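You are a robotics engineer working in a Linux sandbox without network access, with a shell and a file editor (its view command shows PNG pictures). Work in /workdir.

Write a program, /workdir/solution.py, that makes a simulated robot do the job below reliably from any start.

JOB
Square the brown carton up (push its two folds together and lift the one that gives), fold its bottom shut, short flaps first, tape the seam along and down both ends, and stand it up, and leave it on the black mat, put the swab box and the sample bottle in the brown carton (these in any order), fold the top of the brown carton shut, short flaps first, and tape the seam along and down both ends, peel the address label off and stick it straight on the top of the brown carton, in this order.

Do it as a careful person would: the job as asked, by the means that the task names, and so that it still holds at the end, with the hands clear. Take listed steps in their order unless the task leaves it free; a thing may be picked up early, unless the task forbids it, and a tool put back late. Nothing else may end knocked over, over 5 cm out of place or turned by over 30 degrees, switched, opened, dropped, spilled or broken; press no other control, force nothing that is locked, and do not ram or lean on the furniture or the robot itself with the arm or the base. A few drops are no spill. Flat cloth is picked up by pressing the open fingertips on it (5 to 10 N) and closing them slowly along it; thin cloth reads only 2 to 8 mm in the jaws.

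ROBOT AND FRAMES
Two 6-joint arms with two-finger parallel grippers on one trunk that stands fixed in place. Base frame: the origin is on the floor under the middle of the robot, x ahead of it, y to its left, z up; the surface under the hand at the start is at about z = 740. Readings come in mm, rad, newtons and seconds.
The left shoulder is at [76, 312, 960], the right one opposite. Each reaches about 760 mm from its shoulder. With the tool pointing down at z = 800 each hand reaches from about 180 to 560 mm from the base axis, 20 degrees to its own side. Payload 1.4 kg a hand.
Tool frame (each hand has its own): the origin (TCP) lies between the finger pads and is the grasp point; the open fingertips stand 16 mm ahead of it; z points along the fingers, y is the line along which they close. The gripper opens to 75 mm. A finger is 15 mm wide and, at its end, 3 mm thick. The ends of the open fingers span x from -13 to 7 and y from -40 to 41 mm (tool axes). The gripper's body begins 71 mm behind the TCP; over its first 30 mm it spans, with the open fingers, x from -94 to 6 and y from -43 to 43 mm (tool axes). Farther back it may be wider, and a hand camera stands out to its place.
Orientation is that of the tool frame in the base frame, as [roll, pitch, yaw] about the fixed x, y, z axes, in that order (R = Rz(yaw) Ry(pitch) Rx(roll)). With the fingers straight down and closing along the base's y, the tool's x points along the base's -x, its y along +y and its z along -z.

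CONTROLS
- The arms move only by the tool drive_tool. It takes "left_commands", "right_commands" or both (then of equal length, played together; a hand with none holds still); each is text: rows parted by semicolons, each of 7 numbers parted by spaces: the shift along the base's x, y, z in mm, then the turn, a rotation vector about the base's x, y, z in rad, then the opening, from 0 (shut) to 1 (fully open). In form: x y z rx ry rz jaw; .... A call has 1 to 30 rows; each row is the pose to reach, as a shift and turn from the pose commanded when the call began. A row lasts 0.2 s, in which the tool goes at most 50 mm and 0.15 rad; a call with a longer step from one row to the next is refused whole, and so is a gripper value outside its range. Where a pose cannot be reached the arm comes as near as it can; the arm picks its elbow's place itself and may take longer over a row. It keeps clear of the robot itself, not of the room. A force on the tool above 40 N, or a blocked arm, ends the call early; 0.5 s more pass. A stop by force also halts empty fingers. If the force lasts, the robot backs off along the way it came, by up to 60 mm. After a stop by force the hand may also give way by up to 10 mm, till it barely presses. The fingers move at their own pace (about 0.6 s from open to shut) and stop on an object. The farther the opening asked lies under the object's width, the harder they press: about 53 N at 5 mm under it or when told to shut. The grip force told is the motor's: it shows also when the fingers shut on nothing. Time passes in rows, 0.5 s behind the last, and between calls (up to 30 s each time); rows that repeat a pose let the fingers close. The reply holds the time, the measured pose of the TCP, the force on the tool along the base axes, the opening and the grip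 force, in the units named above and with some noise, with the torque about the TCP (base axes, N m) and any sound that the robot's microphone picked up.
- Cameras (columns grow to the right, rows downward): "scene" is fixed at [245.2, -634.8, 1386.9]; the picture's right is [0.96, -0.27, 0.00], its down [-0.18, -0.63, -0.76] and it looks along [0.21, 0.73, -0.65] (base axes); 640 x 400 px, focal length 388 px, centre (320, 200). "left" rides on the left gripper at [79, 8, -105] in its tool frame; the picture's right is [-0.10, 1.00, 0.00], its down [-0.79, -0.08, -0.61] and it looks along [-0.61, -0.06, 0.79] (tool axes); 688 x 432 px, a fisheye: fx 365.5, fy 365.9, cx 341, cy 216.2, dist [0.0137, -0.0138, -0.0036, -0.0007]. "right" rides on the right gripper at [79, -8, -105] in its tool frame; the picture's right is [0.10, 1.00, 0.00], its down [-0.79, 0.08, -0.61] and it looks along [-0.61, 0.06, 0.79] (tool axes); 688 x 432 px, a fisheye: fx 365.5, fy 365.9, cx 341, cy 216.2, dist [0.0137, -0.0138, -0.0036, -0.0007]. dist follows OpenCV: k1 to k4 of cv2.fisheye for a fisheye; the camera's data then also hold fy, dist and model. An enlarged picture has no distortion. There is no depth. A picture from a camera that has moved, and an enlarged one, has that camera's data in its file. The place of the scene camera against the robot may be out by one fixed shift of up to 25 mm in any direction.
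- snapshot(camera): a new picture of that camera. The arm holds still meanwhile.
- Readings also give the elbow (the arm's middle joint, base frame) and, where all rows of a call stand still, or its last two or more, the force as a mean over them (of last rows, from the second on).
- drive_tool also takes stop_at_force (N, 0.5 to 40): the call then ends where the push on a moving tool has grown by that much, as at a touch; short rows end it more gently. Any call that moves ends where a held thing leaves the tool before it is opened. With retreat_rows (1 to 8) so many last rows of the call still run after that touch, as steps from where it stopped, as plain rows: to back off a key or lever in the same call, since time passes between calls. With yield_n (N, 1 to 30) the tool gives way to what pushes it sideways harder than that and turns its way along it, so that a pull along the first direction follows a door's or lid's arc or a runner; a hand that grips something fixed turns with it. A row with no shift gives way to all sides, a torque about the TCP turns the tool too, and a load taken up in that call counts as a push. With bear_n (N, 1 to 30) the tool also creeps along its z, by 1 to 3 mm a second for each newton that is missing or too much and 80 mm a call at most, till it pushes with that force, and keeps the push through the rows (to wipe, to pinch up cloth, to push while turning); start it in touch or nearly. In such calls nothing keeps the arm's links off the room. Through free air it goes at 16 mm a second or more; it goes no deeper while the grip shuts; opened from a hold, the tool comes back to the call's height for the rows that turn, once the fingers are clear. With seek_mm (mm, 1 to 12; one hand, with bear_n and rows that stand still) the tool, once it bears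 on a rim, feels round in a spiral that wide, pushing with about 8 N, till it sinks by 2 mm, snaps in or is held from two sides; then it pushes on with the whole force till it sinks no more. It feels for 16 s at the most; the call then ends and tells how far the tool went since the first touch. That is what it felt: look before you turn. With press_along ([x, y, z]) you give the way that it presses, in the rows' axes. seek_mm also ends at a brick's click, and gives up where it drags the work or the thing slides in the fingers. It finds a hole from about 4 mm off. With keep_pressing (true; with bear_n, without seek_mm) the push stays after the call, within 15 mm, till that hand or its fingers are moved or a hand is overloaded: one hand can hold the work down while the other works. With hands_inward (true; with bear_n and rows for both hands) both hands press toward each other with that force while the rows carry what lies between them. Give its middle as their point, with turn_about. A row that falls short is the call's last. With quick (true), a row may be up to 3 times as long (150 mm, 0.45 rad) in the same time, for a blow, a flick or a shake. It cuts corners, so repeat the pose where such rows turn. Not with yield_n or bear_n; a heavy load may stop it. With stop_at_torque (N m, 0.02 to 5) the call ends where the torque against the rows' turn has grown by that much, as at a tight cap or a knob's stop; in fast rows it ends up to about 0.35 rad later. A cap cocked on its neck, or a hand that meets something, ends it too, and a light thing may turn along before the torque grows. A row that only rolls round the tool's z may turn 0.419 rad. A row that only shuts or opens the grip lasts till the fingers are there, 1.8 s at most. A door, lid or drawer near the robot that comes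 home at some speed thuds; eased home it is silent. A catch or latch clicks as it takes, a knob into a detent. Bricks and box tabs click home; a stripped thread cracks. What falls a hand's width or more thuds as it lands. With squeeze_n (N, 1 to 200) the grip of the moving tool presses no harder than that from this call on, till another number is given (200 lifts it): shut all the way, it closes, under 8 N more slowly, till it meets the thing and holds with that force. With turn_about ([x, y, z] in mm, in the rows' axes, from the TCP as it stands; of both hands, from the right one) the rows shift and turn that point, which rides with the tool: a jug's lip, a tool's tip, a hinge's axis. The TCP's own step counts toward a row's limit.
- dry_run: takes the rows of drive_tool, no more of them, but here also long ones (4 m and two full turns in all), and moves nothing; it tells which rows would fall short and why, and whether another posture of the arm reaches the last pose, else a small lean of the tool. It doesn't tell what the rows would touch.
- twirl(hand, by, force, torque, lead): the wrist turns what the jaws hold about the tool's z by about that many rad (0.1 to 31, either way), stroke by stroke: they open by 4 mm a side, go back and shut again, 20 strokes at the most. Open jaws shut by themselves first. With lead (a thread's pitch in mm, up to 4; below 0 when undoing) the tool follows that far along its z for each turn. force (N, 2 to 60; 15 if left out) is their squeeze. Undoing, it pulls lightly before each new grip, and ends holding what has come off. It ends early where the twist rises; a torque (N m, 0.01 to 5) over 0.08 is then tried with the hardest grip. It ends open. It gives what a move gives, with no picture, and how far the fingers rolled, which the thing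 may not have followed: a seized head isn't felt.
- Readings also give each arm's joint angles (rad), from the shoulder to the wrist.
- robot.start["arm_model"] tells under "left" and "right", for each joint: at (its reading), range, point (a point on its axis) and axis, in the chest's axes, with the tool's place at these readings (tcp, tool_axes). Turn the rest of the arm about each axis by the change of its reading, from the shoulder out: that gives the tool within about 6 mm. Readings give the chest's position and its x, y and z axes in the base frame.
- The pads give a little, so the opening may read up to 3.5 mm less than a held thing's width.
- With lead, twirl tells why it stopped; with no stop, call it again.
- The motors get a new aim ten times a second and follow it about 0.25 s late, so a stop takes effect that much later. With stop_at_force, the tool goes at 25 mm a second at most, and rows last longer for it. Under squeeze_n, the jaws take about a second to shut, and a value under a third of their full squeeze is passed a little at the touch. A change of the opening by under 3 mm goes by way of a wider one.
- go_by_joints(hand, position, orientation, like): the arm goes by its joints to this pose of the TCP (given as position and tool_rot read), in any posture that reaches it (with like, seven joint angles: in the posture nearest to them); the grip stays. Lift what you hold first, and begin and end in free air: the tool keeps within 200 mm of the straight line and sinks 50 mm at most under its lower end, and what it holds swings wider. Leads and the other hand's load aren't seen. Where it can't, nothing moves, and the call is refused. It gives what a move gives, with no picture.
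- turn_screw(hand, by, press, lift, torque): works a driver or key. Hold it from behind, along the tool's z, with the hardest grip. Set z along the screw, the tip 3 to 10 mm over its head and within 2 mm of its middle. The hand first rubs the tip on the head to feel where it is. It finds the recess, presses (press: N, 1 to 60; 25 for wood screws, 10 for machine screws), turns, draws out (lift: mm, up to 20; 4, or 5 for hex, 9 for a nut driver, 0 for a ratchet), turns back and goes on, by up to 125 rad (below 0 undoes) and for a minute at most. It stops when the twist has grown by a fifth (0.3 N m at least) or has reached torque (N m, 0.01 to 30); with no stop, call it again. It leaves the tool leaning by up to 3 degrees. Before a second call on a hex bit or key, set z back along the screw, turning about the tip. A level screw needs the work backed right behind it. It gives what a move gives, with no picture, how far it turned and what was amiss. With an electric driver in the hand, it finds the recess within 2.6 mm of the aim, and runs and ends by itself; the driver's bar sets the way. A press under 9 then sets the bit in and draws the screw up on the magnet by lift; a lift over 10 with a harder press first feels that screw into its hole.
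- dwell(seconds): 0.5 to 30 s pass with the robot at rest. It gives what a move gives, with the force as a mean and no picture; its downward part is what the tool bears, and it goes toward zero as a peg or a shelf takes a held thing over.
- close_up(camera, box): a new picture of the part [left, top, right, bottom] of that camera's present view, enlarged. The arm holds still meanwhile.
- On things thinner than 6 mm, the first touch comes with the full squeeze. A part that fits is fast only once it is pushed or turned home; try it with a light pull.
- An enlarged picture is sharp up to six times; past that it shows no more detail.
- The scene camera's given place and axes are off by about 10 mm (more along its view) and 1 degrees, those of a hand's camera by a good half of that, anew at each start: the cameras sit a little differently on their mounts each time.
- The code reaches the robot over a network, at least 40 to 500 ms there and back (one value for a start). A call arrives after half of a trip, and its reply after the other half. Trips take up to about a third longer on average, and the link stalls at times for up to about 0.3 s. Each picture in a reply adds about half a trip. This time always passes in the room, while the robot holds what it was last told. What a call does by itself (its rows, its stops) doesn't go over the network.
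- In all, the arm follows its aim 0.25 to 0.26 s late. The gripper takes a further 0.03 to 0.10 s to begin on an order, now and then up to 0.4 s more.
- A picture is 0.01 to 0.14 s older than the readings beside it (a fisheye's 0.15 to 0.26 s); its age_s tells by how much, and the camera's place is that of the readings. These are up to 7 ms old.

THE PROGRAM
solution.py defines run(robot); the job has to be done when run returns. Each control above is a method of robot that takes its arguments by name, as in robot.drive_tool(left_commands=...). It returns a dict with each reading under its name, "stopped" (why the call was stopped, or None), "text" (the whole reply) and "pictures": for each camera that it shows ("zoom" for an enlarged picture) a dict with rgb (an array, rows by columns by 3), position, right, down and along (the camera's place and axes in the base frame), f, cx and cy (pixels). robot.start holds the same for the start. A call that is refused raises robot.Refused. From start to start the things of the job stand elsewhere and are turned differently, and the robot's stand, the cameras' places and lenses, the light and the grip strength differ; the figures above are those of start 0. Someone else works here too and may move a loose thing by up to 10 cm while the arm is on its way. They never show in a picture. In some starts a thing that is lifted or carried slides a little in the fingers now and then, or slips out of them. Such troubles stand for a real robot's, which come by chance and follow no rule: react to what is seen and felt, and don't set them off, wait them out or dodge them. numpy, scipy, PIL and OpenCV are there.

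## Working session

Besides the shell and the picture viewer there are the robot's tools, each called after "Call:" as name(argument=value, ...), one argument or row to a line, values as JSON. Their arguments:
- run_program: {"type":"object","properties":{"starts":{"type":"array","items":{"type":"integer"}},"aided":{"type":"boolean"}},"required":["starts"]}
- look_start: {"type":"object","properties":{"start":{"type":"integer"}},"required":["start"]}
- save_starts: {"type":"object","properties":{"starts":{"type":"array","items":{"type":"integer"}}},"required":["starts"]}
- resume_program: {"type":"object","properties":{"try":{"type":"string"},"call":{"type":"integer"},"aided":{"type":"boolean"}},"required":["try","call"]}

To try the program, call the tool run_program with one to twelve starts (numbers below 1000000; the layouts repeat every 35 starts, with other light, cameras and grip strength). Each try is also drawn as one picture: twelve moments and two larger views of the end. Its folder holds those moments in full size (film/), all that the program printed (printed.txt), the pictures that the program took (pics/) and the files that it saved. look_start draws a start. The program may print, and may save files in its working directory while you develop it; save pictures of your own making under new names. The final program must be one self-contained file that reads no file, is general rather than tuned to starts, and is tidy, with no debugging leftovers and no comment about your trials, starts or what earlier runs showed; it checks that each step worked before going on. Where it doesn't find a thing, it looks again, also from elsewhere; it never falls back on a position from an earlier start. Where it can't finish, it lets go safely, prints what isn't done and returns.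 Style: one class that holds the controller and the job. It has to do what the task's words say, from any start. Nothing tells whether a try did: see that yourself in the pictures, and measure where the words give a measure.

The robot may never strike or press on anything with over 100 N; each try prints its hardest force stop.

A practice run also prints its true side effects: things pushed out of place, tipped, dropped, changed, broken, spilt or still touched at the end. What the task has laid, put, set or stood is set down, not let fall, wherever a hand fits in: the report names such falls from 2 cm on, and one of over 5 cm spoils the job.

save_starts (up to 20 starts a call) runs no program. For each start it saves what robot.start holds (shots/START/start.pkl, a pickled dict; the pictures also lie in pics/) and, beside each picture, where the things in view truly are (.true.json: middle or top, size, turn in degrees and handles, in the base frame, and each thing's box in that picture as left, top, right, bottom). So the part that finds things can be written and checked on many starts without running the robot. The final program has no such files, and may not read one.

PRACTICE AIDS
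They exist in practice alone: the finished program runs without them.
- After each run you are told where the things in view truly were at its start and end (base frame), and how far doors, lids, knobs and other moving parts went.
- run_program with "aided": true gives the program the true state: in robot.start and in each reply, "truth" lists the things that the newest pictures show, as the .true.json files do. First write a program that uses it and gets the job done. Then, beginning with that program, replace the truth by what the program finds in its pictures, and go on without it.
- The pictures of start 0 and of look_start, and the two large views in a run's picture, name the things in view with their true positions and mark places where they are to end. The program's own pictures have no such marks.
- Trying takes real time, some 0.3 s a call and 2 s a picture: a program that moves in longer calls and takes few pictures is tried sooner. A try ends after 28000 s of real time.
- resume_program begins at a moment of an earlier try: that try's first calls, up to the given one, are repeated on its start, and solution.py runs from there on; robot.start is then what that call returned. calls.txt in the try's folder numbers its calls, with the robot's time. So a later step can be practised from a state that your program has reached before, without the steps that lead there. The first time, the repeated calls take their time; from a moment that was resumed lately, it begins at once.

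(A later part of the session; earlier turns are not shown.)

```bash
cd /workdir; cat src/a_base.py
```

```text
"""Squares, tapes, fills and labels a carton with two arms, guided by the hand cameras.

Lengths are in mm, angles in degrees and forces in N.  The arms' readings are off by some
degrees, so every picture also serves to calibrate them against the edges of the mat.  A place
is (x, y, yaw) on the table.  The carton is worked on with its seam along the base's y.
"""
from types import SimpleNamespace

import cv2
import numpy as np
from scipy.sparse.csgraph import dijkstra
from scipy.spatial.distance import cdist
from scipy.spatial.transform import Rotation

# ----------------------------------------------------------------------------- geometry

X, Y, Z = np.eye(3)
ZERO = np.zeros(3)
DOWN = np.diag([-1.0, 1.0, -1.0])


def vec(*parts):
    return np.stack(np.broadcast_arrays(*parts), -1).astype(float)


def norm(v):
    return np.linalg.norm(v, axis=-1)


def unit(v):
    return v / (norm(v)[..., None] + 1e-12)


def sin(angle):
    return np.sin(np.radians(angle))


def cos(angle):
    return np.cos(np.radians(angle))


def atan(y, x):
    return np.degrees(np.arctan2(y, x))


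def wrap(angle, period=360):
    return (angle + period / 2) % period - period / 2


def about(axis, angle):
    R = np.zeros(np.shape(angle) + (3, 3))
    i, j = (axis + 1) % 3, (axis + 2) % 3
    R[..., axis, axis] = 1
    R[..., i, i] = R[..., j, j] = cos(angle)
    R[..., j, i], R[..., i, j] = sin(angle), -sin(angle)
    return R


def rx(angle):
    return about(0, angle)


def ry(angle):
    return about(1, angle)


def rz(angle):
    return about(2, angle)


def spin(vector):
    return Rotation.from_rotvec(np.radians(vector)).as_matrix()


def spin_of(R):
    return np.degrees(Rotation.from_matrix(R).as_rotvec())


def back(R):
    return np.swapaxes(R, -1, -2)


def grid(*axes):
    return np.stack(np.meshgrid(*axes, indexing="ij"), -1).reshape(-1, len(axes)).astype(float)


def at(place, point):
    """Where a point of a thing lies when the thing is at that place."""
    place = np.asarray(place, float)
    return place * (1, 1, 0) + (rz(place[..., 2]) @ np.asarray(point, float)[..., None])[..., 0]


def block(length, width, low, high, x=0.0, y=0.0):
    """Corners of a box: the lower ring, then the upper ring."""
    ring = [(x + a * length / 2, y + b * width / 2) for a, b in ((-1, -1), (1, -1), (1, 1), (-1, 1))]
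    return np.array([(*corner, z) for z in (low, high) for corner in ring])


def drum(radius, low, high, x=0.0, y=0.0):
    ring = np.arange(0, 360, 30)
    return np.vstack([vec(x + 1.02 * radius * cos(ring), y + 1.02 * radius * sin(ring), z) for z in (low, high)])


def solid(place, corners):
    """The box round these corners, as an obstacle: centre, half sizes, axes."""
    low, high = corners.min(0), corners.max(0)
    return at(place, (low + high) / 2), (high - low) / 2, rz(place[2])


def box_gap(centres, radii, solids):
    """The least gap between a set of balls (last axis) and the solids."""
    gap = np.full(centres.shape[:-2], np.inf)
    for middle, half, axes in solids:
        out = np.abs((centres - middle) @ axes) - half
        distance = norm(np.maximum(out, 0)) + np.minimum(out.max(-1), 0)
        gap = np.minimum(gap, (distance - radii).min(-1))
    return gap


def climb(score, centre, spread, rng, first=1200, rounds=11):
    """Maximises a score of many guesses at once, by a narrowing random search."""
    spread = np.asarray(spread, float)
    guesses = np.vstack([centre, centre + spread * rng.uniform(-1, 1, (first, len(spread)))])
    for step in 0.2 * 0.62 ** np.arange(rounds):
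        best = guesses[np.argsort(-score(guesses))[:10]]
        moved = np.repeat(best, 10, axis=0) + step * spread * rng.normal(size=(100, len(spread)))
        guesses = np.vstack([best, moved])
    scores = score(guesses)
    return guesses[scores.argmax()], scores.max()


def slopes(function, x):
    value = function(x)
    return value, np.stack([(function(x + step) - value) / 0.01 for step in 0.01 * np.eye(len(x))], 1)


# ----------------------------------------------------------------------------- the arms

SIDES = {"left": 1, "right": -1}
LOWEST = np.array([-140.0, -88, 2, -88, -88, -118])
HIGHEST = np.array([140.0, 118, 175, 88, 88, 118])
STIFFNESS = np.array([300, 350, 350, 14, 13, 8]) * 1000 * np.pi / 180  # N mm a degree
SWEEP = np.array([7, 7, 6, 4, 3, 2])  # about how far a degree of each joint moves the hand
UPPER_ARM, FOREARM, FOREARM_BEND, WRIST = 264.0, 252.2, 13.76, 74.0
FLANGE = vec(44, 0, 166.5)  # from the wrist's centre to the TCP
TIP = vec(1.5, 0, 16)  # the middle of the shut fingertips
APEXES = vec(6, (-39, 39), 14.5)  # the open fingertips' outermost corners, as the camera sees them
NO_FIX = np.zeros(18)  # a fix holds joint offsets, the foot's shift and turn, the camera's shift and turn
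FIX_SPREAD = np.repeat([2.5, 3, 0.8, 6, 0.8], [6, 3, 3, 3, 3])
PLAY = np.repeat([1.0, 0.25], 3)  # what a fix cannot tell of a camera's pose


def forward(side, fix, q):
    """The tool's pose (p, R), the joints' origins and their axes."""
    a, b, c, d, e, f = np.moveaxis(q + fix[:6], -1, 0)
    swing = spin(fix[9:12]) @ rz(a)
    wrist = swing @ ry(b + c + d - 180)
    R = wrist @ rx(e) @ DOWN @ rz(f)
    foot = vec(60, 300 * side, 960) + fix[6:9] + 0 * swing[..., 0]
    shoulder = foot + 20 * swing[..., 0]
    elbow = shoulder + UPPER_ARM * (swing @ ry(b))[..., 2]
    knuckle = elbow + FOREARM * (swing @ ry(b + c - FOREARM_BEND))[..., 2]
    centre = knuckle - WRIST * wrist[..., 2]
    axes = [swing[..., 2]] + [swing[..., 1]] * 3 + [wrist[..., 0], R[..., 2]]
    origins = [foot, shoulder, elbow, knuckle, centre, centre]
    return SimpleNamespace(p=centre + R @ FLANGE, R=R, origins=np.stack(origins, -2), axes=np.stack(axes, -2))


def inverse(side, fix, p, R):
    """The joint readings for a tool pose, and how many degrees they keep from their limits."""
    foot = spin(fix[9:12])
    centre = (p - R @ FLANGE - vec(60, 300 * side, 960) - fix[6:9]) @ foot
    a = atan(centre[..., 1], centre[..., 0])
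    local = back(foot @ rz(a)) @ R
    e = np.degrees(np.arcsin(np.clip(local[..., 1, 2], -1, 1)))
    pitch = wrap(atan(-local[..., 0, 2], -local[..., 2, 2]) + 60) - 60
    roll = back(ry(pitch) @ rx(e) @ DOWN) @ local
    out = np.hypot(centre[..., 0], centre[..., 1]) - 20 + WRIST * sin(pitch)
    up = centre[..., 2] + WRIST * cos(pitch)
    fold = (out ** 2 + up ** 2 - UPPER_ARM ** 2 - FOREARM ** 2) / (2 * UPPER_ARM * FOREARM)
    bend = np.degrees(np.arccos(np.clip(fold, -1, 1)))
    b = atan(out, up) - atan(FOREARM * sin(bend), UPPER_ARM + FOREARM * cos(bend))
    c = bend + FOREARM_BEND
    q = vec(a, b, c, pitch + 180 - b - c, e, atan(roll[..., 1, 0], roll[..., 0, 0])) - fix[:6]
    slack = np.minimum(q - LOWEST, HIGHEST - q).min(-1)
    return q, np.minimum(slack, 150 * (0.985 - fold))


def hand_balls(jaw):
    """Balls (x, y, z, radius) that fill the gripper and its camera, in the tool's frame."""
    fingers = ((13, -2, 5, 2.5), (0, -13, 4, 4), (-18, -27, 3, 5.5), (-36, -40, 0, 8), (-52, -70, -2, 11))
    balls = [(x, side * (37.5 * jaw + radius), z, radius)
             for side in (1, -1) for z, low, high, radius in fingers
             for x in np.linspace(low, high, 2 + (high - low > 25))]
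    balls += [(x, y, -76, 17) for x in (-79, -54, -29, -4) for y in (-27, 0, 27)]
    balls += [(-40, 0, z, 30) for z in (-110, -145)] + [(-78, 0, -100, 16)]
    balls += [(x, 0, -125, 9) for x in (10, 35, 60)] + [(93, 0, -122, 18)]
    return np.array(balls, float)


def arm_balls(pose, held):
    """Centres and radii of balls that fill an arm in these poses, from the hand to the foot."""
    foot, shoulder, elbow, knuckle, centre = np.moveaxis(pose.origins[..., :5, :], -2, 0)
    links = ((centre, centre - 20 * pose.axes[..., 5, :], 34, 2), (knuckle, centre + 50 * pose.axes[..., 4, :], 34, 2),
             (elbow, knuckle, 40, 6), (shoulder, elbow, 42, 5), (foot - 50 * Z, shoulder, 50, 2))
    centres = [pose.p[..., None, :] + held[:, :3] @ back(pose.R)]
    centres += [np.linspace(start, end, count, axis=-2) for start, end, _, count in links]
    radii = [held[:, 3]] + [np.full(count, radius) for _, _, radius, count in links]
    return np.concatenate(centres, -2), np.concatenate(radii)


def aim(p, R, jaw=None, force=ZERO, point=TIP):
    """A pose to go to: a point of the tool at p, where it presses with that force."""
    return SimpleNamespace(p=np.asarray(p, float), R=R, jaw=jaw, force=np.asarray(force, float), point=point)


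def on(place, p, R, jaw=None, force=ZERO, point=TIP):
    """An aim given in the frame of a thing at that place."""
    return aim(at(place, p), rz(place[..., 2]) @ R, jaw, at(place * Z, force), point)


def shifted(target, by, jaw=None):
    return aim(target.p + by, target.R, target.jaw if jaw is None else jaw, ZERO, target.point)


def both(way):
    """The aims of both hands, from a function of the side."""
    return {hand: way(side) for hand, side in SIDES.items()}


def leaning(side, pitch, lean):
    """Fingers down, the hand pitched toward the robot and leaning to its own side."""
    return ry(-pitch) @ rx(-side * lean) @ DOWN


# ----------------------------------------------------------------------------- pictures

FOCAL, WIDTH, HEIGHT = 340.0, 1000, 620  # the pinhole camera that the fisheyes are redrawn as
MIDDLE = vec(WIDTH / 2, HEIGHT / 2)


def project(eye, points):
    local = (points - eye[0]) @ eye[1]
    return MIDDLE + FOCAL * local[..., :2] / np.maximum(local[..., 2:], 10)


def rays(pixels):
    return unit(np.concatenate([(pixels - MIDDLE) / FOCAL, np.ones_like(pixels[..., :1])], -1))


def nudged(eye, change):
    return eye[0] + change[:3], spin(change[3:]) @ eye[1]


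def sample(image, pixels):
    pixels = pixels.astype(np.float32)
    return cv2.remap(image, pixels[..., 0], pixels[..., 1], cv2.INTER_LINEAR, borderMode=cv2.BORDER_REPLICATE)


def ramp(value, middle, width):
    return np.clip((value - middle) / width, -1, 1)


def evidence(view, kind):
    """For each pixel, from -1 to 1, whether it shows that colour; 0 where it cannot tell."""
    if kind not in view.maps:
        red, yellow, light = view.red, view.yellow, view.light
        brown = np.minimum(ramp(red + yellow, 0.24, 0.1), ramp(red, 0.05, 0.06))
        gaudy = ramp(red + yellow, 0.8, 0.15)
        found = {
            "brown": lambda: np.minimum(brown, (1 - gaudy) / 2),
            "gaudy": lambda: np.minimum(gaudy, ramp(red, 0.2, 0.1)),
            "green": lambda: np.minimum(ramp(-red, 0.3, 0.12), ramp(yellow, -0.12, 0.1)),
            "blue": lambda: np.minimum(ramp(-yellow, 0.42, 0.12), ramp(light, -1.5, 0.2)),
            "dark": lambda: np.minimum(ramp(-light, 0.42, 0.2), ramp(-light - 8 * (red + yellow), 1.25, 0.45))
            * (1 - brown) / 2,
            "white": lambda: np.minimum(ramp(light, -0.55, 0.25), ramp(-yellow, 0.035, 0.03)),
        }[kind]()
        view.maps[kind] = np.where(view.hidden, 0, found).astype(np.float32)
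    return view.maps[kind]


def cover(view, kind, outlines):
    """The evidence for a colour summed over the silhouettes of prisms, given their corners' pixels."""
    if kind not in view.sums:
        view.sums[kind] = cv2.integral(evidence(view, kind), sdepth=cv2.CV_32F)
    outlines = outlines.astype(np.float32) + 0.5
    count = outlines.shape[1] // 2
    ring, following = np.arange(count), (np.arange(count) + 1) % count
    starts = outlines[:, None, np.r_[ring, ring + count, ring]]
    spans = outlines[:, None, np.r_[following, following + count, ring + count]] - starts
    cuts = np.linspace(outlines[..., 1].min(1), outlines[..., 1].max(1), 29, axis=1, dtype=np.float32)
    upper, lower = cuts[:, :-1], cuts[:, 1:]
    along = ((upper + lower)[..., None] / 2 - starts[..., 1]) / (spans[..., 1] + 1e-4)
    columns, crossed = starts[..., 0] + along * spans[..., 0], np.abs(along - 0.5) <= 0.5
    left, right = np.where(crossed, columns, 1e4).min(2), np.where(crossed, columns, -1e4).max(2)
    corners = ((right, lower, 1), (left, lower, -1), (right, upper, -1), (left, upper, 1))
    return sum(sign * sample(view.sums[kind], np.stack([np.clip(x, -1, WIDTH), np.clip(y, -1, HEIGHT)], -1))
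               for x, y, sign in corners).sum(1)


def match(views, shape, places):
    """How well a shape, a list of (colour, corners, weight), fits the pictures at each place."""
    return sum(weight * cover(view, kind, project(view.eye, at(places[:, None], corners)))
               for view in views for kind, corners, weight in shape)


def fill(views, shape, place):
    """The share of a shape's silhouettes that shows its colours, and the share that is in sight."""
    right = seen = whole = 0
    for view in views:
        for kind, corners, _ in shape:
            hull = cv2.convexHull(project(view.eye, at(place, corners)).clip(-3000, 3000).astype(np.int32))
            values = evidence(view, kind)[cv2.fillConvexPoly(np.zeros((HEIGHT, WIDTH), np.uint8), hull, 1) > 0]
            right, seen, whole = right + (values > 0).sum(), seen + (values != 0).sum(), whole + cv2.contourArea(hull)
    return right / (seen + 1), seen / (whole + 1)


def rim(length, width, z):
    """Points along the edges of a rectangle, and the edges' outward normals."""
    corners = block(length, width, z, z)[:4]
    spans = np.roll(corners, -1, 0) - corners
    steps = np.linspace(0.03, 0.97, 36)[:, None, None]
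    return (corners + steps * spans).reshape(-1, 3), np.tile(unit(np.cross(spans, Z)), (36, 1))


def find_edges(view, eye, points, normals, kind, reach):
    """Seeks a colour's edge near these points; gives which were found, and their planes through the camera."""
    pixels = project(eye, points)
    along = unit(project(eye, points + np.cross(Z, normals)) - pixels)
    across = along[:, ::-1] * (1, -1)
    across *= np.sign(((project(eye, points + normals) - pixels) * across).sum(1))[:, None]
    offsets = np.arange(-reach - 5, reach + 6)
    line = (pixels[:, None] + offsets[:, None] * across[:, None]).clip(-1, WIDTH)
    colour = sample(evidence(view, kind), line)
    windows = np.lib.stride_tricks.sliding_window_view(colour, 11, axis=1)
    step = np.minimum(windows[..., :3].mean(2), -windows[..., -3:].mean(2))
    sharp = windows[..., :5].mean(2) - windows[..., 6:].mean(2)
    best = np.argmax((step + sharp) * (1 - 0.3 * np.abs(offsets[5:-5]) / reach), 1)
    found = step[np.arange(len(best)), best] > 0.45
    pixels = pixels + across * (best - reach)[:, None]
    profile = sample(view.rgb, (pixels[:, None] + np.arange(-4, 4.1, 0.5)[:, None] * across[:, None]).clip(-1, WIDTH))
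    outside = profile[:, -3:].mean(1, keepdims=True)
    contrast = profile[:, :3].mean(1, keepdims=True) - outside
    inside = ((profile - outside) * contrast).sum(2) / ((contrast ** 2).sum(2) + 1e-6)
    pixels = pixels + across * (inside.clip(0, 1).sum(1) / 2 - 4.25)[:, None]
    return found, unit(np.cross(rays(pixels), rays(pixels + along)))


def misfit(eye, points, planes):
    """By about how many pixels the points miss their planes."""
    local = ((points - eye[0])[..., None, :] @ eye[1])[..., 0, :]
    return FOCAL * (unit(local) * planes).sum(-1)
```

```bash
cd /workdir; cat src/b_things.py; cat src/c_core.py
```

```text
# ----------------------------------------------------------------------------- the things

TABLE, MAT_TOP = 740.0, 742.0
MAT_SIZE, FLAT_SIZE = (290, 390), (241, 342)
RIMS = {"mat": (*rim(*MAT_SIZE, MAT_TOP), "dark", 1.2), "flat": (*rim(*FLAT_SIZE, 751), "brown", 3.5)}
PLATFORM = solid(ZERO, block(336, 880, 800, 868))
FURNITURE = {  # round the mat
    "rack": block(600, 600, 0, 2000, 355, 680),
    "leaflet": block(300, 500, TABLE, 1010, 370, 0),
    "wall": block(300, 3000, 0, 2000, 520, 0),
    "towel": block(190, 400, TABLE, 798, -25, -615),
    "clutter": block(300, 300, TABLE, 800, 220, -650),
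}
END, SIDE, BOARD, FLAP = 103.5, 73.5, 3.5, 70.0  # the carton's half length, half width, board and flaps
SHAPES = {
    "mat": [("dark", block(MAT_SIZE[0] + more, MAT_SIZE[1] + more, MAT_TOP, MAT_TOP), weight)
            for more, weight in ((0, 2.1), (20, -1), (-20, -1))],
    "flat": [("brown", block(*FLAT_SIZE, 745, 751), 1)],
    "standing tube": [("brown", block(2 * SIDE, 2 * END, MAT_TOP, 983), 1)],
    "tall": [("brown", block(2 * SIDE, 2 * END, MAT_TOP, 916), 1)],
    "lying": [("brown", block(174, 2 * END, MAT_TOP, 889), 1)],
    "shut": [("brown", block(2 * SIDE, 2 * END, MAT_TOP, 849), 1)],
    "box": [("green", block(105, 45, TABLE, 780), 1)],
    "bottle": [("blue", drum(19, 798, 814), 1)],
    "gun": [("gaudy", block(120, 22, 755, 783, -93, -17), 1), ("gaudy", drum(55, 745, 795, 37, 7.5), 1)],
    "label": [("white", block(114, 76, 815, 815), 1), ("dark", block(118, 120, TABLE, 814, 26), 1),
              ("dark", block(114, 76, 815, 815), -2)],
}
HAUNTS = {  # the hand that handles a thing, and the middle and spread of its places round the mat
    "gun": ("right", (50, -320, 0), (170, 130, 180)),
    "box": ("left", (0, 240, 0), (230, 160, 90)),
    "bottle": ("left", (20, 210, 0), (250, 190, 0)),
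    "label": ("left", (130, 270, 0), (130, 110, 50)),
}
BULK = {
    "label": [block(142, 120, TABLE, 816, 14)],
    "bottle": [drum(23, TABLE, 814)],
    "gun": [block(130, 24, TABLE, 785, -88, -17), block(112, 112, TABLE, 798, 37, 7.5),
            block(65, 48, TABLE, 798, 122, -40)],
}




def tube(angle):
    """Corners of the carton opened by that angle, about the middle of the long wall that it lies on."""
    lean, rise = 140 * cos(angle), 140 * sin(angle) + 2 * BOARD
    ring = ((-END, 0 * rise), (END, 0 * rise), (END - lean, rise), (-END - lean, rise))
    return np.stack([vec(x, y, MAT_TOP + z) for x in (-120.5, 120.5) for y, z in ring], -2)


def pinch(place, side, point, pitch, off=0, force=0):
    """A shut hand on an end wall of the carton; the carton can pivot between two such."""
    return on(place, point + side * (END + off) * Y, leaning(side, pitch, 38), 0, -side * force * Y)


class Packer:
    """The controller of both arms, and the job."""

    def __init__(self, robot):
        self.robot = robot
        self.rng = np.random.default_rng(0)
        self.arms = {hand: SimpleNamespace(side=side, fix=NO_FIX, jaw=1.0, weight=0.0, balance=ZERO,
                                           cargo=np.zeros((0, 4)), colours=[], visited=[], apexes=None)
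                     for hand, side in SIDES.items()}
        self.places = {}  # where each thing was last seen
        self.solids = {}  # what the arms keep clear of
        self.sightings = []  # edges of known outlines in pictures, for the calibration
        self.read(robot.start)
        for hand, arm in self.arms.items():
            self.rest(hand)
            picture = robot.start["pictures"][hand]
            p, R = arm.sent
            axes = Rotation.from_matrix(np.c_[picture["right"], picture["down"], picture["along"]]).as_matrix()
            arm.mount = (picture["position"] - p) @ R, R.T @ axes
            lens = [[picture["f"], 0, picture["cx"]], [0, picture["fy"], picture["cy"]], [0, 0, 1]]
            pinhole = [[FOCAL, 0, MIDDLE[0]], [0, FOCAL, MIDDLE[1]], [0, 0, 1]]
            arm.lens = cv2.fisheye.initUndistortRectifyMap(
                np.array(lens), np.array(picture["dist"], float), np.eye(3), np.array(pinhole), (WIDTH, HEIGHT),
                cv2.CV_32FC1)

    # ------------------------------------------------------------------------- moving

    def call(self, control, **arguments):
        reply = getattr(self.robot, control)(**arguments)
        if "left_tool_rot" in reply:
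            self.read(reply)
        return reply

    def read(self, reply):
        self.reply = {key: value for key, value in reply.items() if key != "pictures"}
        for hand, arm in self.arms.items():
            R = Rotation.from_euler("xyz", reply[hand + "_tool_rot"]).as_matrix()
            arm.q = inverse(arm.side, NO_FIX, np.array(reply[hand + "_position"]), R)[0]
            arm.width = reply[hand + "_width"]

    def rest(self, hand):
        """Takes the arm's measured pose as the commanded one."""
        arm = self.arms[hand]
        pose = forward(arm.side, NO_FIX, arm.q)
        arm.sent, arm.ordered, arm.goal, arm.force, arm.bias = (pose.p, pose.R), arm.q, arm.q, ZERO, np.zeros(6)

    def pose(self, hand, q=None):
        arm = self.arms[hand]
        return forward(arm.side, arm.fix, arm.q if q is None else q)

    def where(self, hand, point=TIP):
        pose = self.pose(hand)
        return pose.p + pose.R @ point

    def joints(self, hand, target):
        arm = self.arms[hand]
        return inverse(arm.side, arm.fix, target.p - target.R @ target.point, target.R)

    def order(self, hand, q, force=ZERO, point=TIP):
        """What the soft joints must be told so as to stand at q, bear their load and press with that force."""
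        arm, pose = self.arms[hand], self.pose(hand, q)
        torque = 0
        for push, spot in ((force, point), (arm.weight * Z, arm.balance)):
            lever = (pose.p + pose.R @ spot)[..., None, :] - pose.origins
            torque = torque + (np.cross(pose.axes, lever) * push[..., None, :]).sum(-1)
        return np.clip(q + torque / STIFFNESS + arm.bias, LOWEST + 0.7, HIGHEST - 0.7)

    def drive(self, orders, jaws, hold=0, **options):
        """Plays lists of joint orders and openings, with rows between where a step would be too long."""
        marks = {hand: np.c_[np.vstack([self.arms[hand].ordered, q]), np.r_[self.arms[hand].jaw, jaws[hand]]]
                 for hand, q in orders.items()}
        counts = 1
        for hand, mark in marks.items():
            pose = forward(SIDES[hand], NO_FIX, np.linspace(mark[:-1, :6], mark[1:, :6], 9))
            turns = norm(spin_of((pose.R[1:] @ back(pose.R[:-1])).reshape(-1, 3, 3))).reshape(8, -1)
            steps = np.maximum(norm(np.diff(pose.p, axis=0)) / 44, turns / 7.8).max(0) * 8
            counts = np.maximum(counts, np.ceil(steps).astype(int))
        times = np.concatenate([k + np.arange(1, n + 1) / n for k, n in enumerate(counts)] + [[len(counts)] * hold])
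        heard = ""
        while len(times):
            rows = {hand: vec(*(np.interp(times[:30], np.arange(len(mark)), column) for column in mark.T))
                    for hand, mark in marks.items()}
            poses = {hand: forward(SIDES[hand], NO_FIX, row[:, :6]) for hand, row in rows.items()}
            turns = {hand: np.radians(spin_of(pose.R @ self.arms[hand].sent[1].T)) for hand, pose in poses.items()}
            count = min(np.argmax(np.r_[norm(turn) > 2.4, True]) for turn in turns.values())
            for hand, pose in poses.items():
                arm = self.arms[hand]
                table = np.c_[pose.p - arm.sent[0], turns[hand], rows[hand][:, 6]][:count]
                options[hand + "_commands"] = ";".join(" ".join("%.5f" % x for x in row) for row in table)
                arm.sent = pose.p[count - 1], pose.R[count - 1]
                arm.ordered, arm.jaw = rows[hand][count - 1, :6], rows[hand][count - 1, 6]
            reply = self.call("drive_tool", **options)
            if reply["stopped"] or "out of reach" in reply["text"]:
                for hand in marks:
                    self.rest(hand)
                raise RuntimeError("a move was cut short: %s" % (reply["stopped"] or "out of reach"))
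            heard += "".join(line for line in reply["text"].splitlines() if line.startswith("heard"))
            times = times[count:]
        return heard

    def move(self, speed=30, hold=0, **ways):
        """Moves the hands in straight lines through their aims, at so many mm a row."""
        ways = {hand: way if isinstance(way, list) else [way] for hand, way in ways.items()}
        orders, jaws = {hand: [] for hand in ways}, {hand: [self.arms[hand].jaw] for hand in ways}
        state = {hand: (self.arms[hand].goal, self.arms[hand].force) for hand in ways}
        for leg in range(max(map(len, ways.values()))):
            spans, count = {}, 1
            for hand, way in ways.items():
                target, pose = way[min(leg, len(way) - 1)], self.pose(hand, state[hand][0])
                shift, turn = target.p - pose.p - pose.R @ target.point, spin_of(target.R @ pose.R.T)
                spans[hand] = target, shift, turn
                count = max(count, norm(shift) / speed, norm(turn) / 6, norm(target.force - state[hand][1]) / 6)
            to_go = np.linspace(1, 0, int(np.ceil(count)) + 1)[1:, None]
            for hand, (target, shift, turn) in spans.items():
                q, slack = self.joints(hand, aim(target.p - to_go * shift, spin(-to_go * turn) @ target.R,
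                                                 point=target.point))
                if slack.min() < -1:
                    raise RuntimeError("the %s hand cannot reach %s" % (hand, target.p.round()))
                force = target.force + to_go * (state[hand][1] - target.force)
                orders[hand] += list(self.order(hand, q, force, target.point))
                jaw = jaws[hand][-1] if target.jaw is None else target.jaw
                jaws[hand] += list(jaw + to_go[:, 0] * (jaws[hand][-1] - jaw))
                state[hand] = q[-1], target.force
        for hand in ways:
            self.arms[hand].goal, self.arms[hand].force = state[hand]
        return self.drive(orders, {hand: jaw[1:] for hand, jaw in jaws.items()}, hold)

    def lag(self, hand, point=TIP):
        """From where the point of the tool is to where it should be."""
        goal = self.pose(hand, self.arms[hand].goal)
        return goal.p + goal.R @ point - self.where(hand, point)

    def trim(self, hand, point=TIP, touching=None, gain=0.8):
        """Makes the next orders allow for the lag, except along the direction of a touch."""
        arm = self.arms[hand]
        if touching is None:
            arm.bias = arm.bias + gain * (arm.goal - arm.q)
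        else:
            lag, goal = self.lag(hand, point), self.pose(hand, arm.goal)
            lag = lag - touching * (lag @ touching)
            arm.bias = arm.bias + gain * (inverse(arm.side, arm.fix, goal.p + lag, goal.R)[0] - arm.goal)

    def reach(self, speed=20, within=1.5, **targets):
        """Moves through free air and corrects until the hands are there."""
        for _ in range(4):
            self.move(speed, 1, **targets)
            if all(norm(self.lag(hand, target.point)) < within for hand, target in targets.items()):
                return
            for hand in targets:
                self.trim(hand)

    def grip(self, hand, jaw, squeeze=200):
        """Only opens or shuts the fingers; gives the opening in mm."""
        self.drive({hand: [self.arms[hand].ordered]}, {hand: [jaw]}, 5 if jaw == 0 else 2, squeeze_n=squeeze)
        return self.arms[hand].width

    # ------------------------------------------------------------------------- planning

    def balls(self, hand, q=None, jaw=None):
        arm = self.arms[hand]
        return arm_balls(self.pose(hand, q), np.vstack([arm.cargo, hand_balls(arm.jaw if jaw is None else jaw)]))

    def obstacles(self, ignore=()):
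        return [box for name, boxes in self.solids.items() if name not in ignore for box in boxes]

    def room(self, hand, q, jaw=None, ignore=()):
        """The gap between the arm in these postures and the table, the things and the other arm."""
        centres, radii = self.balls(hand, q, jaw)
        gap = box_gap(centres[..., :-2, :], radii[:-2], [PLATFORM, *self.obstacles(ignore)])
        bulky = radii > (9 if "fingers" in ignore else 0)
        gap = np.minimum(gap, (centres[..., 2] - radii)[..., bulky].min(-1) - MAT_TOP)
        if "arm" not in ignore:
            others, sizes = self.balls("left" if hand == "right" else "right")
            apart = (cdist(centres.reshape(-1, 3), others) - sizes).min(1).reshape(centres.shape[:-1]) - radii
            gap = np.minimum(gap, apart.min(-1) - 12)
        return gap

    def route(self, hand, goal, jaw, hints):
        """Postures that lead clear of everything to the goal, by a lazy search of a random road map."""
        arm = self.arms[hand]
        ends = np.array([arm.goal, goal])
        pose = self.pose(hand, ends)
        clear = [inverse(arm.side, arm.fix, pose.p + way * far, pose.R)
                 for way in (Z, -pose.R[..., 2], unit(Z - pose.R[..., 2])) for far in (30, 70, 120, 180)]
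        between = np.linspace(*ends, 110) + self.rng.normal(size=(110, 6)) * (25, 0, 0, 0, 20, 15)
        between[:, 1:4] = self.rng.uniform((-50, 35, -25), (45, 125, 84), (110, 3))
        near = np.linspace(*ends, 70) + self.rng.normal(size=(70, 6)) * 13 - (0, 10, 5, 0, 0, 0)
        nodes = np.vstack([q[slack > 3] for q, slack in clear] + [between, near, *hints])
        nodes = nodes.clip(LOWEST + (4, 4, 4, 4, 12, 4), HIGHEST - (4, 4, 4, 4, 12, 4))
        nodes = np.vstack([ends, nodes[self.room(hand, nodes, jaw) > 12]])
        start_gaps = self.room(hand, ends, jaw)
        cost = cdist(nodes * SWEEP, nodes * SWEEP) + 60
        checked = set()
        for _ in range(500):
            distance, before = dijkstra(cost, indices=1, return_predecessors=True)
            if distance[0] > 1e5:
                break
            path = [0]
            while path[-1] != 1:
                path.append(before[path[-1]])
            for i, j in zip(path, path[1:]):
                if (i, j) not in checked:
                    q = np.linspace(nodes[i], nodes[j], int(cost[i, j] / 22))
                    needed = np.minimum(22, (start_gaps - 2 + 0.15 * cdist(q * SWEEP, ends * SWEEP)).min(1))
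                    if (self.room(hand, q, jaw) < needed).any():
                        cost[i, j] = cost[j, i] = np.inf
                        break
                    checked.add((i, j))
            else:
                return nodes[path[1:]]
        return None

    def travel(self, hand, goal, jaw=None, hints=(), hold=0):
        """Takes one arm round all obstacles to a posture or an aim."""
        arm = self.arms[hand]
        if isinstance(goal, SimpleNamespace):
            jaw, (goal, slack) = goal.jaw, self.joints(hand, goal)
            if slack < 0:
                raise RuntimeError("the %s hand cannot reach its next pose" % hand)
        jaw = arm.jaw if jaw is None else jaw
        for _ in range(3):
            path = self.route(hand, goal, max(jaw, arm.width / 75), hints)
            if path is not None:
                break
        else:
            raise RuntimeError("the %s hand finds no free way" % hand)
        marks = np.vstack([arm.goal, path])
        path = np.vstack([np.linspace(a, b, 2 + int(np.abs(b - a).max() / 25))[1:] for a, b in zip(marks, path)])
        arm.goal, arm.force, arm.bias = goal, ZERO, np.zeros(6)
        self.drive({hand: self.order(hand, path)}, {hand: [jaw] * len(path)}, hold)

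    def park(self, hand):
        """Draws the arm back to its own side, above the robot's platform."""
        self.travel(hand, vec(10 * SIDES[hand], -22, 118, 74, 0, 0))

    def bring(self, **targets):
        """Takes both hands to their aims, one after the other."""
        for hand, other in (("left", "right"), ("right", "left")):
            if self.room(hand, self.joints(hand, targets[hand])[0], ignore=[*self.solids, "fingers"]) > 15:
                self.travel(hand, targets[hand])
                self.travel(other, targets[other])
                return
        self.park("right")
        self.travel("left", targets["left"])
        self.travel("right", targets["right"])

    def leeway(self, ways, ignore=()):
        """For each variant of the hands' aims: the least of the room round the arms and thrice the joints' slack."""
        worst = np.inf
        for hand, way in ways.items():
            for target in way:
                q, slack = self.joints(hand, target)
                room = self.room(hand, q, target.jaw, ("arm", "fingers", *ignore))
                worst = np.minimum(worst, np.minimum(3 * slack, room))
        return worst

    def choose(self, leeway, liked, low, high, enough=25):
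        """Of a plan's settings within bounds, those with enough leeway that lie nearest to the liked ones."""
        liked, low, high = (np.array(values, float) for values in (liked, low, high))

        def score(settings):
            inside = settings.clip(low, high)
            cost = (((settings - liked) / (high - low + 1e-6)) ** 2).sum(1)
            return np.minimum(leeway(*inside.T), enough) - 12 * cost

        best = climb(score, (low + high) / 2, (high - low) / 2, self.rng, 500, 7)[0].clip(low, high)
        return best, float(leeway(*best[:, None])[0])

    # ------------------------------------------------------------------------- seeing

    def eye(self, hand, q, fix=None):
        """The pose of a hand's camera."""
        arm = self.arms[hand]
        fix = arm.fix if fix is None else fix
        pose, (p, R) = forward(arm.side, fix, q), nudged(arm.mount, fix[12:])
        return pose.p + pose.R @ p, pose.R @ R

    def develop(self, hand, picture):
        """Redraws a picture without distortion, in colours taken against the table's, with the arms masked."""
        arm = self.arms[hand]
        rgb = cv2.remap(np.asarray(picture["rgb"], np.float32), *arm.lens, cv2.INTER_LINEAR, borderValue=(-999,) * 3)
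        outside = rgb[..., 0] < 0
        rgb = np.maximum(rgb, 0)
        tone = np.log(cv2.GaussianBlur(rgb, (0, 0), 0.9) + 2)
        tones = np.stack([tone[..., 0] - tone[..., 1], tone[..., 1] - tone[..., 2], tone.mean(2)])
        own = np.zeros((HEIGHT, WIDTH), np.uint8)
        parts = [[(x, side * (arm.width / 2 + out), z) for z, ends, thick in sections for x in ends for out in (0, thick)]
                 for side in (1, -1)
                 for sections in (((17, (-6, 8), 3), (-10, (-25, 8), 7)), ((-10, (-25, 8), 7), (-58, (-60, 4), 27)))]
        for part in parts + [grid((-94, 6), (-50, 50), (-61, -63))]:
            pixels = project(nudged(arm.mount, arm.fix[12:]), np.array(part, float))
            cv2.fillConvexPoly(own, cv2.convexHull(pixels.astype(np.int32)), 1)
        grey = np.median(tones[:, (own > 0) & ~outside][:, ::7], 1)
        few = tones[:, ~outside][:, ::23]
        pale = (np.abs(few[0] + few[1] - grey[0] - grey[1] - 0.08) < 0.13) & (few[2] > np.percentile(few[2], 72))
        if pale.mean() > 0.03:
            arm.colours.append(np.median(few[:, pale], 1))
        red, yellow, light = tones - np.median(arm.colours or [grey + (0.02, 0.08, 1.2)], 0).astype("f4")[:, None, None]
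        hidden = cv2.dilate(own | outside, np.ones((9, 9) if arm.apexes is not None else (27, 27), np.uint8))
        eye = self.eye(hand, arm.q)
        centres, radii = self.balls("left" if hand == "right" else "right")
        for pixel, centre, radius in zip(project(eye, centres), (centres - eye[0]) @ eye[1], radii):
            if centre[2] > 0.35 * norm(centre):
                size = FOCAL * (radius + 10) * norm(centre) / centre[2] ** 2
                cv2.circle(hidden, (int(pixel[0]), int(pixel[1])), int(size), 1, -1)
        return SimpleNamespace(hand=hand, q=arm.q, eye=eye, rgb=rgb, red=red, yellow=yellow, light=light,
                               hidden=hidden > 0, maps={}, sums={})

    def register(self, view, names, reaches=(10, 5, 3), spread=(4, 1)):
        """Fits a picture's camera pose to the edges of the mat or the flat carton, and notes them."""
        change, spread = np.zeros(6), np.repeat(spread, 3)
        for reach in reaches:
            parts = []
            for name in names:
                points, normals, kind, noise = RIMS[name]
                place = self.places[name]
                found, planes = find_edges(view, nudged(view.eye, change), at(place, points),
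                                           normals @ rz(place[2]).T, kind, reach)
                count = found.sum()
                parts.append((points[found], at(place, points[found]), planes[found], np.full(count, noise),
                              np.full(count, name == "flat")))
            points, spots, planes, noise, on_flat = (np.concatenate(column) for column in zip(*parts))
            if len(points) < 20:
                return False
            for _ in range(4):
                miss, slope = slopes(lambda x: misfit(nudged(view.eye, x), spots, planes) / noise, change)
                weighted = slope.T / (1 + (miss / (0.22 * reach)) ** 2)
                change = change - np.linalg.solve(weighted @ slope + np.diag(spread ** -2.0),
                                                  weighted @ miss + change / spread ** 2)
        good = np.flatnonzero(np.abs(miss) < 0.9)
        if len(good) < max(20, 0.6 * len(miss)):
            return False
        view.eye = nudged(view.eye, change)
        keep = self.rng.permutation(good)[:48]
        play = slope[keep] * PLAY
        whiten = np.linalg.inv(np.linalg.cholesky(np.eye(len(keep)) + play @ play.T)) / noise[keep]
        self.sightings.append(SimpleNamespace(hand=view.hand, q=view.q, points=points[keep], planes=planes[keep],
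                                              on_flat=on_flat[keep], whiten=whiten))
        return True

    def calibrate(self, flat_place):
        """Fits both arms' fixes and the mat's place to all sightings; gives the place of the sighted flat carton."""
        hands = list(self.arms)
        groups = [[s for s in self.sightings if s.hand == hand] for hand in hands]
        sizes = [len(s.points) for group in groups for s in group]

        def misses(x):
            parts, tips = [], []
            for hand, group, fix in zip(hands, groups, x[:36].reshape(2, 18)):
                if group:
                    eyes = zip(*self.eye(hand, np.array([s.q for s in group]), fix))
                    on_mat, on_flat = (rz(x[k + 2]).T for k in (36, 39))
                    for s, (p, R) in zip(group, eyes):
                        spots = np.where(s.on_flat[:, None], s.points @ on_flat + (x[39], x[40], 0),
                                         s.points @ on_mat + (x[36], x[37], 0))
                        parts.append(s.whiten @ (FOCAL * (unit((spots - p) @ R) * s.planes).sum(1)))
                arm = self.arms[hand]
                if arm.apexes is not None:
                    tips.append((project(nudged(arm.mount, fix[12:]), APEXES) - arm.apexes).ravel())
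            return np.concatenate(parts + tips + [x[:36] / np.tile(FIX_SPREAD, 2), [x[38] / 2]])

        x = np.r_[self.arms["left"].fix, self.arms["right"].fix, self.places["mat"], flat_place]
        for _ in range(4):
            miss, slope = slopes(misses, x)
            errors = np.array([(part ** 2).sum() for part in np.split(miss, np.cumsum(sizes))[:-1]])
            weights = np.ones(len(miss))
            weights[:sum(sizes)] = np.repeat(1 / (1 + errors / max(30, 3 * np.median(errors))), sizes)
            weighted = slope.T * weights
            step = np.linalg.solve(weighted @ slope + 1e-6 * np.eye(len(x)), weighted @ miss)
            x = x - step
            if np.abs(step).max() < 0.3:
                break
        self.arms["left"].fix, self.arms["right"].fix, self.places["mat"] = x[:18], x[18:36], x[36:39]
        return x[39:]

    def snap(self, hand):
        return self.develop(hand, self.call("snapshot", camera=hand)["pictures"][hand])

    def vantage(self, hand, target, distance, steep, novelty, ignore):
        """A posture from which the camera has a free sight of the target, not far off and not used before."""
        arm, count = self.arms[hand], 4000
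        facing = rz(self.rng.uniform(-180, 180, count)) @ ry(self.rng.uniform(*steep, count) - 90) @ DOWN
        eyes = target - facing[..., 2] * self.rng.uniform(*distance, (count, 1))
        R = facing @ rz(self.rng.uniform(-180, 180, count)) @ ry(22)
        q, slack = inverse(arm.side, arm.fix, eyes - R @ arm.mount[0], R)
        usable = (slack > 6) & (np.abs(q[:, 4]) < 65)
        q, eyes = q[usable], eyes[usable]
        cost = norm((q - arm.q) * SWEEP)
        if arm.visited:
            cost -= novelty * cdist(q, arm.visited).min(1).clip(0, 60)
        others, sizes = self.balls("left" if hand == "right" else "right")
        for batch in np.array_split(np.argsort(cost), 1 + len(cost) // 50):
            sight = np.linspace(eyes[batch], np.broadcast_to(target, (len(batch), 3)), 12, axis=1)[:, :-1]
            past_arm = (cdist(sight.reshape(-1, 3), others) - sizes).min(1).reshape(-1, 11) - np.linspace(20, 90, 11)
            free = (self.room(hand, q[batch], 1) > 30) & (past_arm.min(1) > 0)
            free &= box_gap(sight, 15, self.obstacles(ignore)) > 0
            if free.any():
                arm.visited.append(q[batch[free.argmax()]])
                return arm.visited[-1]
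        return None

    def peer(self, hand, target, distance=(290, 400), steep=(50, 88), novelty=6, ignore=("carton",)):
        """Goes where the target can be seen and takes a picture."""
        goal = self.vantage(hand, target, distance, steep, novelty, ignore)
        if goal is None:
            self.park("left" if hand == "right" else "right")
            goal = self.vantage(hand, target, (distance[0], distance[1] + 150), (30, 88), novelty, ignore)
        if goal is None:
            raise RuntimeError("the %s camera finds no free view" % hand)
        self.travel(hand, goal, 1, hold=1)
        return self.snap(hand)

    def look(self, hand, target, **options):
        """A picture of the target whose camera pose is fitted to the mat, which also refines the calibration."""
        view = self.peer(hand, target, **options)
        if self.register(view, ["mat"]):
            self.sighted_flat = self.calibrate(self.sighted_flat)
        return view

    def fit(self, views, name, near, spread, first=1200):
        """The place near another where a shape fits the pictures best, and its score."""
        return climb(lambda places: match(views, SHAPES[name], places), np.asarray(near, float), spread, self.rng,
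                     first)

    def note(self, name, place, shape=None):
        """Remembers where a thing is, also as an obstacle."""
        shape = shape or name
        self.places[name] = place
        self.solids[name] = [solid(place, corners) for corners in BULK.get(shape) or [SHAPES[shape][0][1]]]

    def find_apexes(self, hand, views):
        """Finds the open fingertips in the pictures: they are what stays dark in all."""
        arm = self.arms[hand]
        light = np.max([view.light + 2 * (view.red + view.yellow) for view in views], 0)
        apexes = []
        for column, row in project(arm.mount, APEXES).astype(int):
            patch = cv2.resize(light[row - 30:row + 50, column - 40:column + 40], None, fx=4, fy=4)
            dark = np.percentile(patch[240:], 15)
            parts = cv2.connectedComponents((patch < dark + 0.55).astype(np.uint8))[1]
            rows, columns = np.nonzero(parts == np.bincount(parts[-1], minlength=2)[1:].argmax() + 1)
            if not len(rows) or rows.min() < 8 or (rows < rows.min() + 40).sum() > 2000:
                return
            apexes.append((column - 40.4 + columns[rows < rows.min() + 6].mean() / 4, row - 30.4 + rows.min() / 4))
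        if (np.abs(np.diff(apexes - project(arm.mount, APEXES), axis=0)) < (20, 7)).all():
            arm.apexes = np.array(apexes)
```

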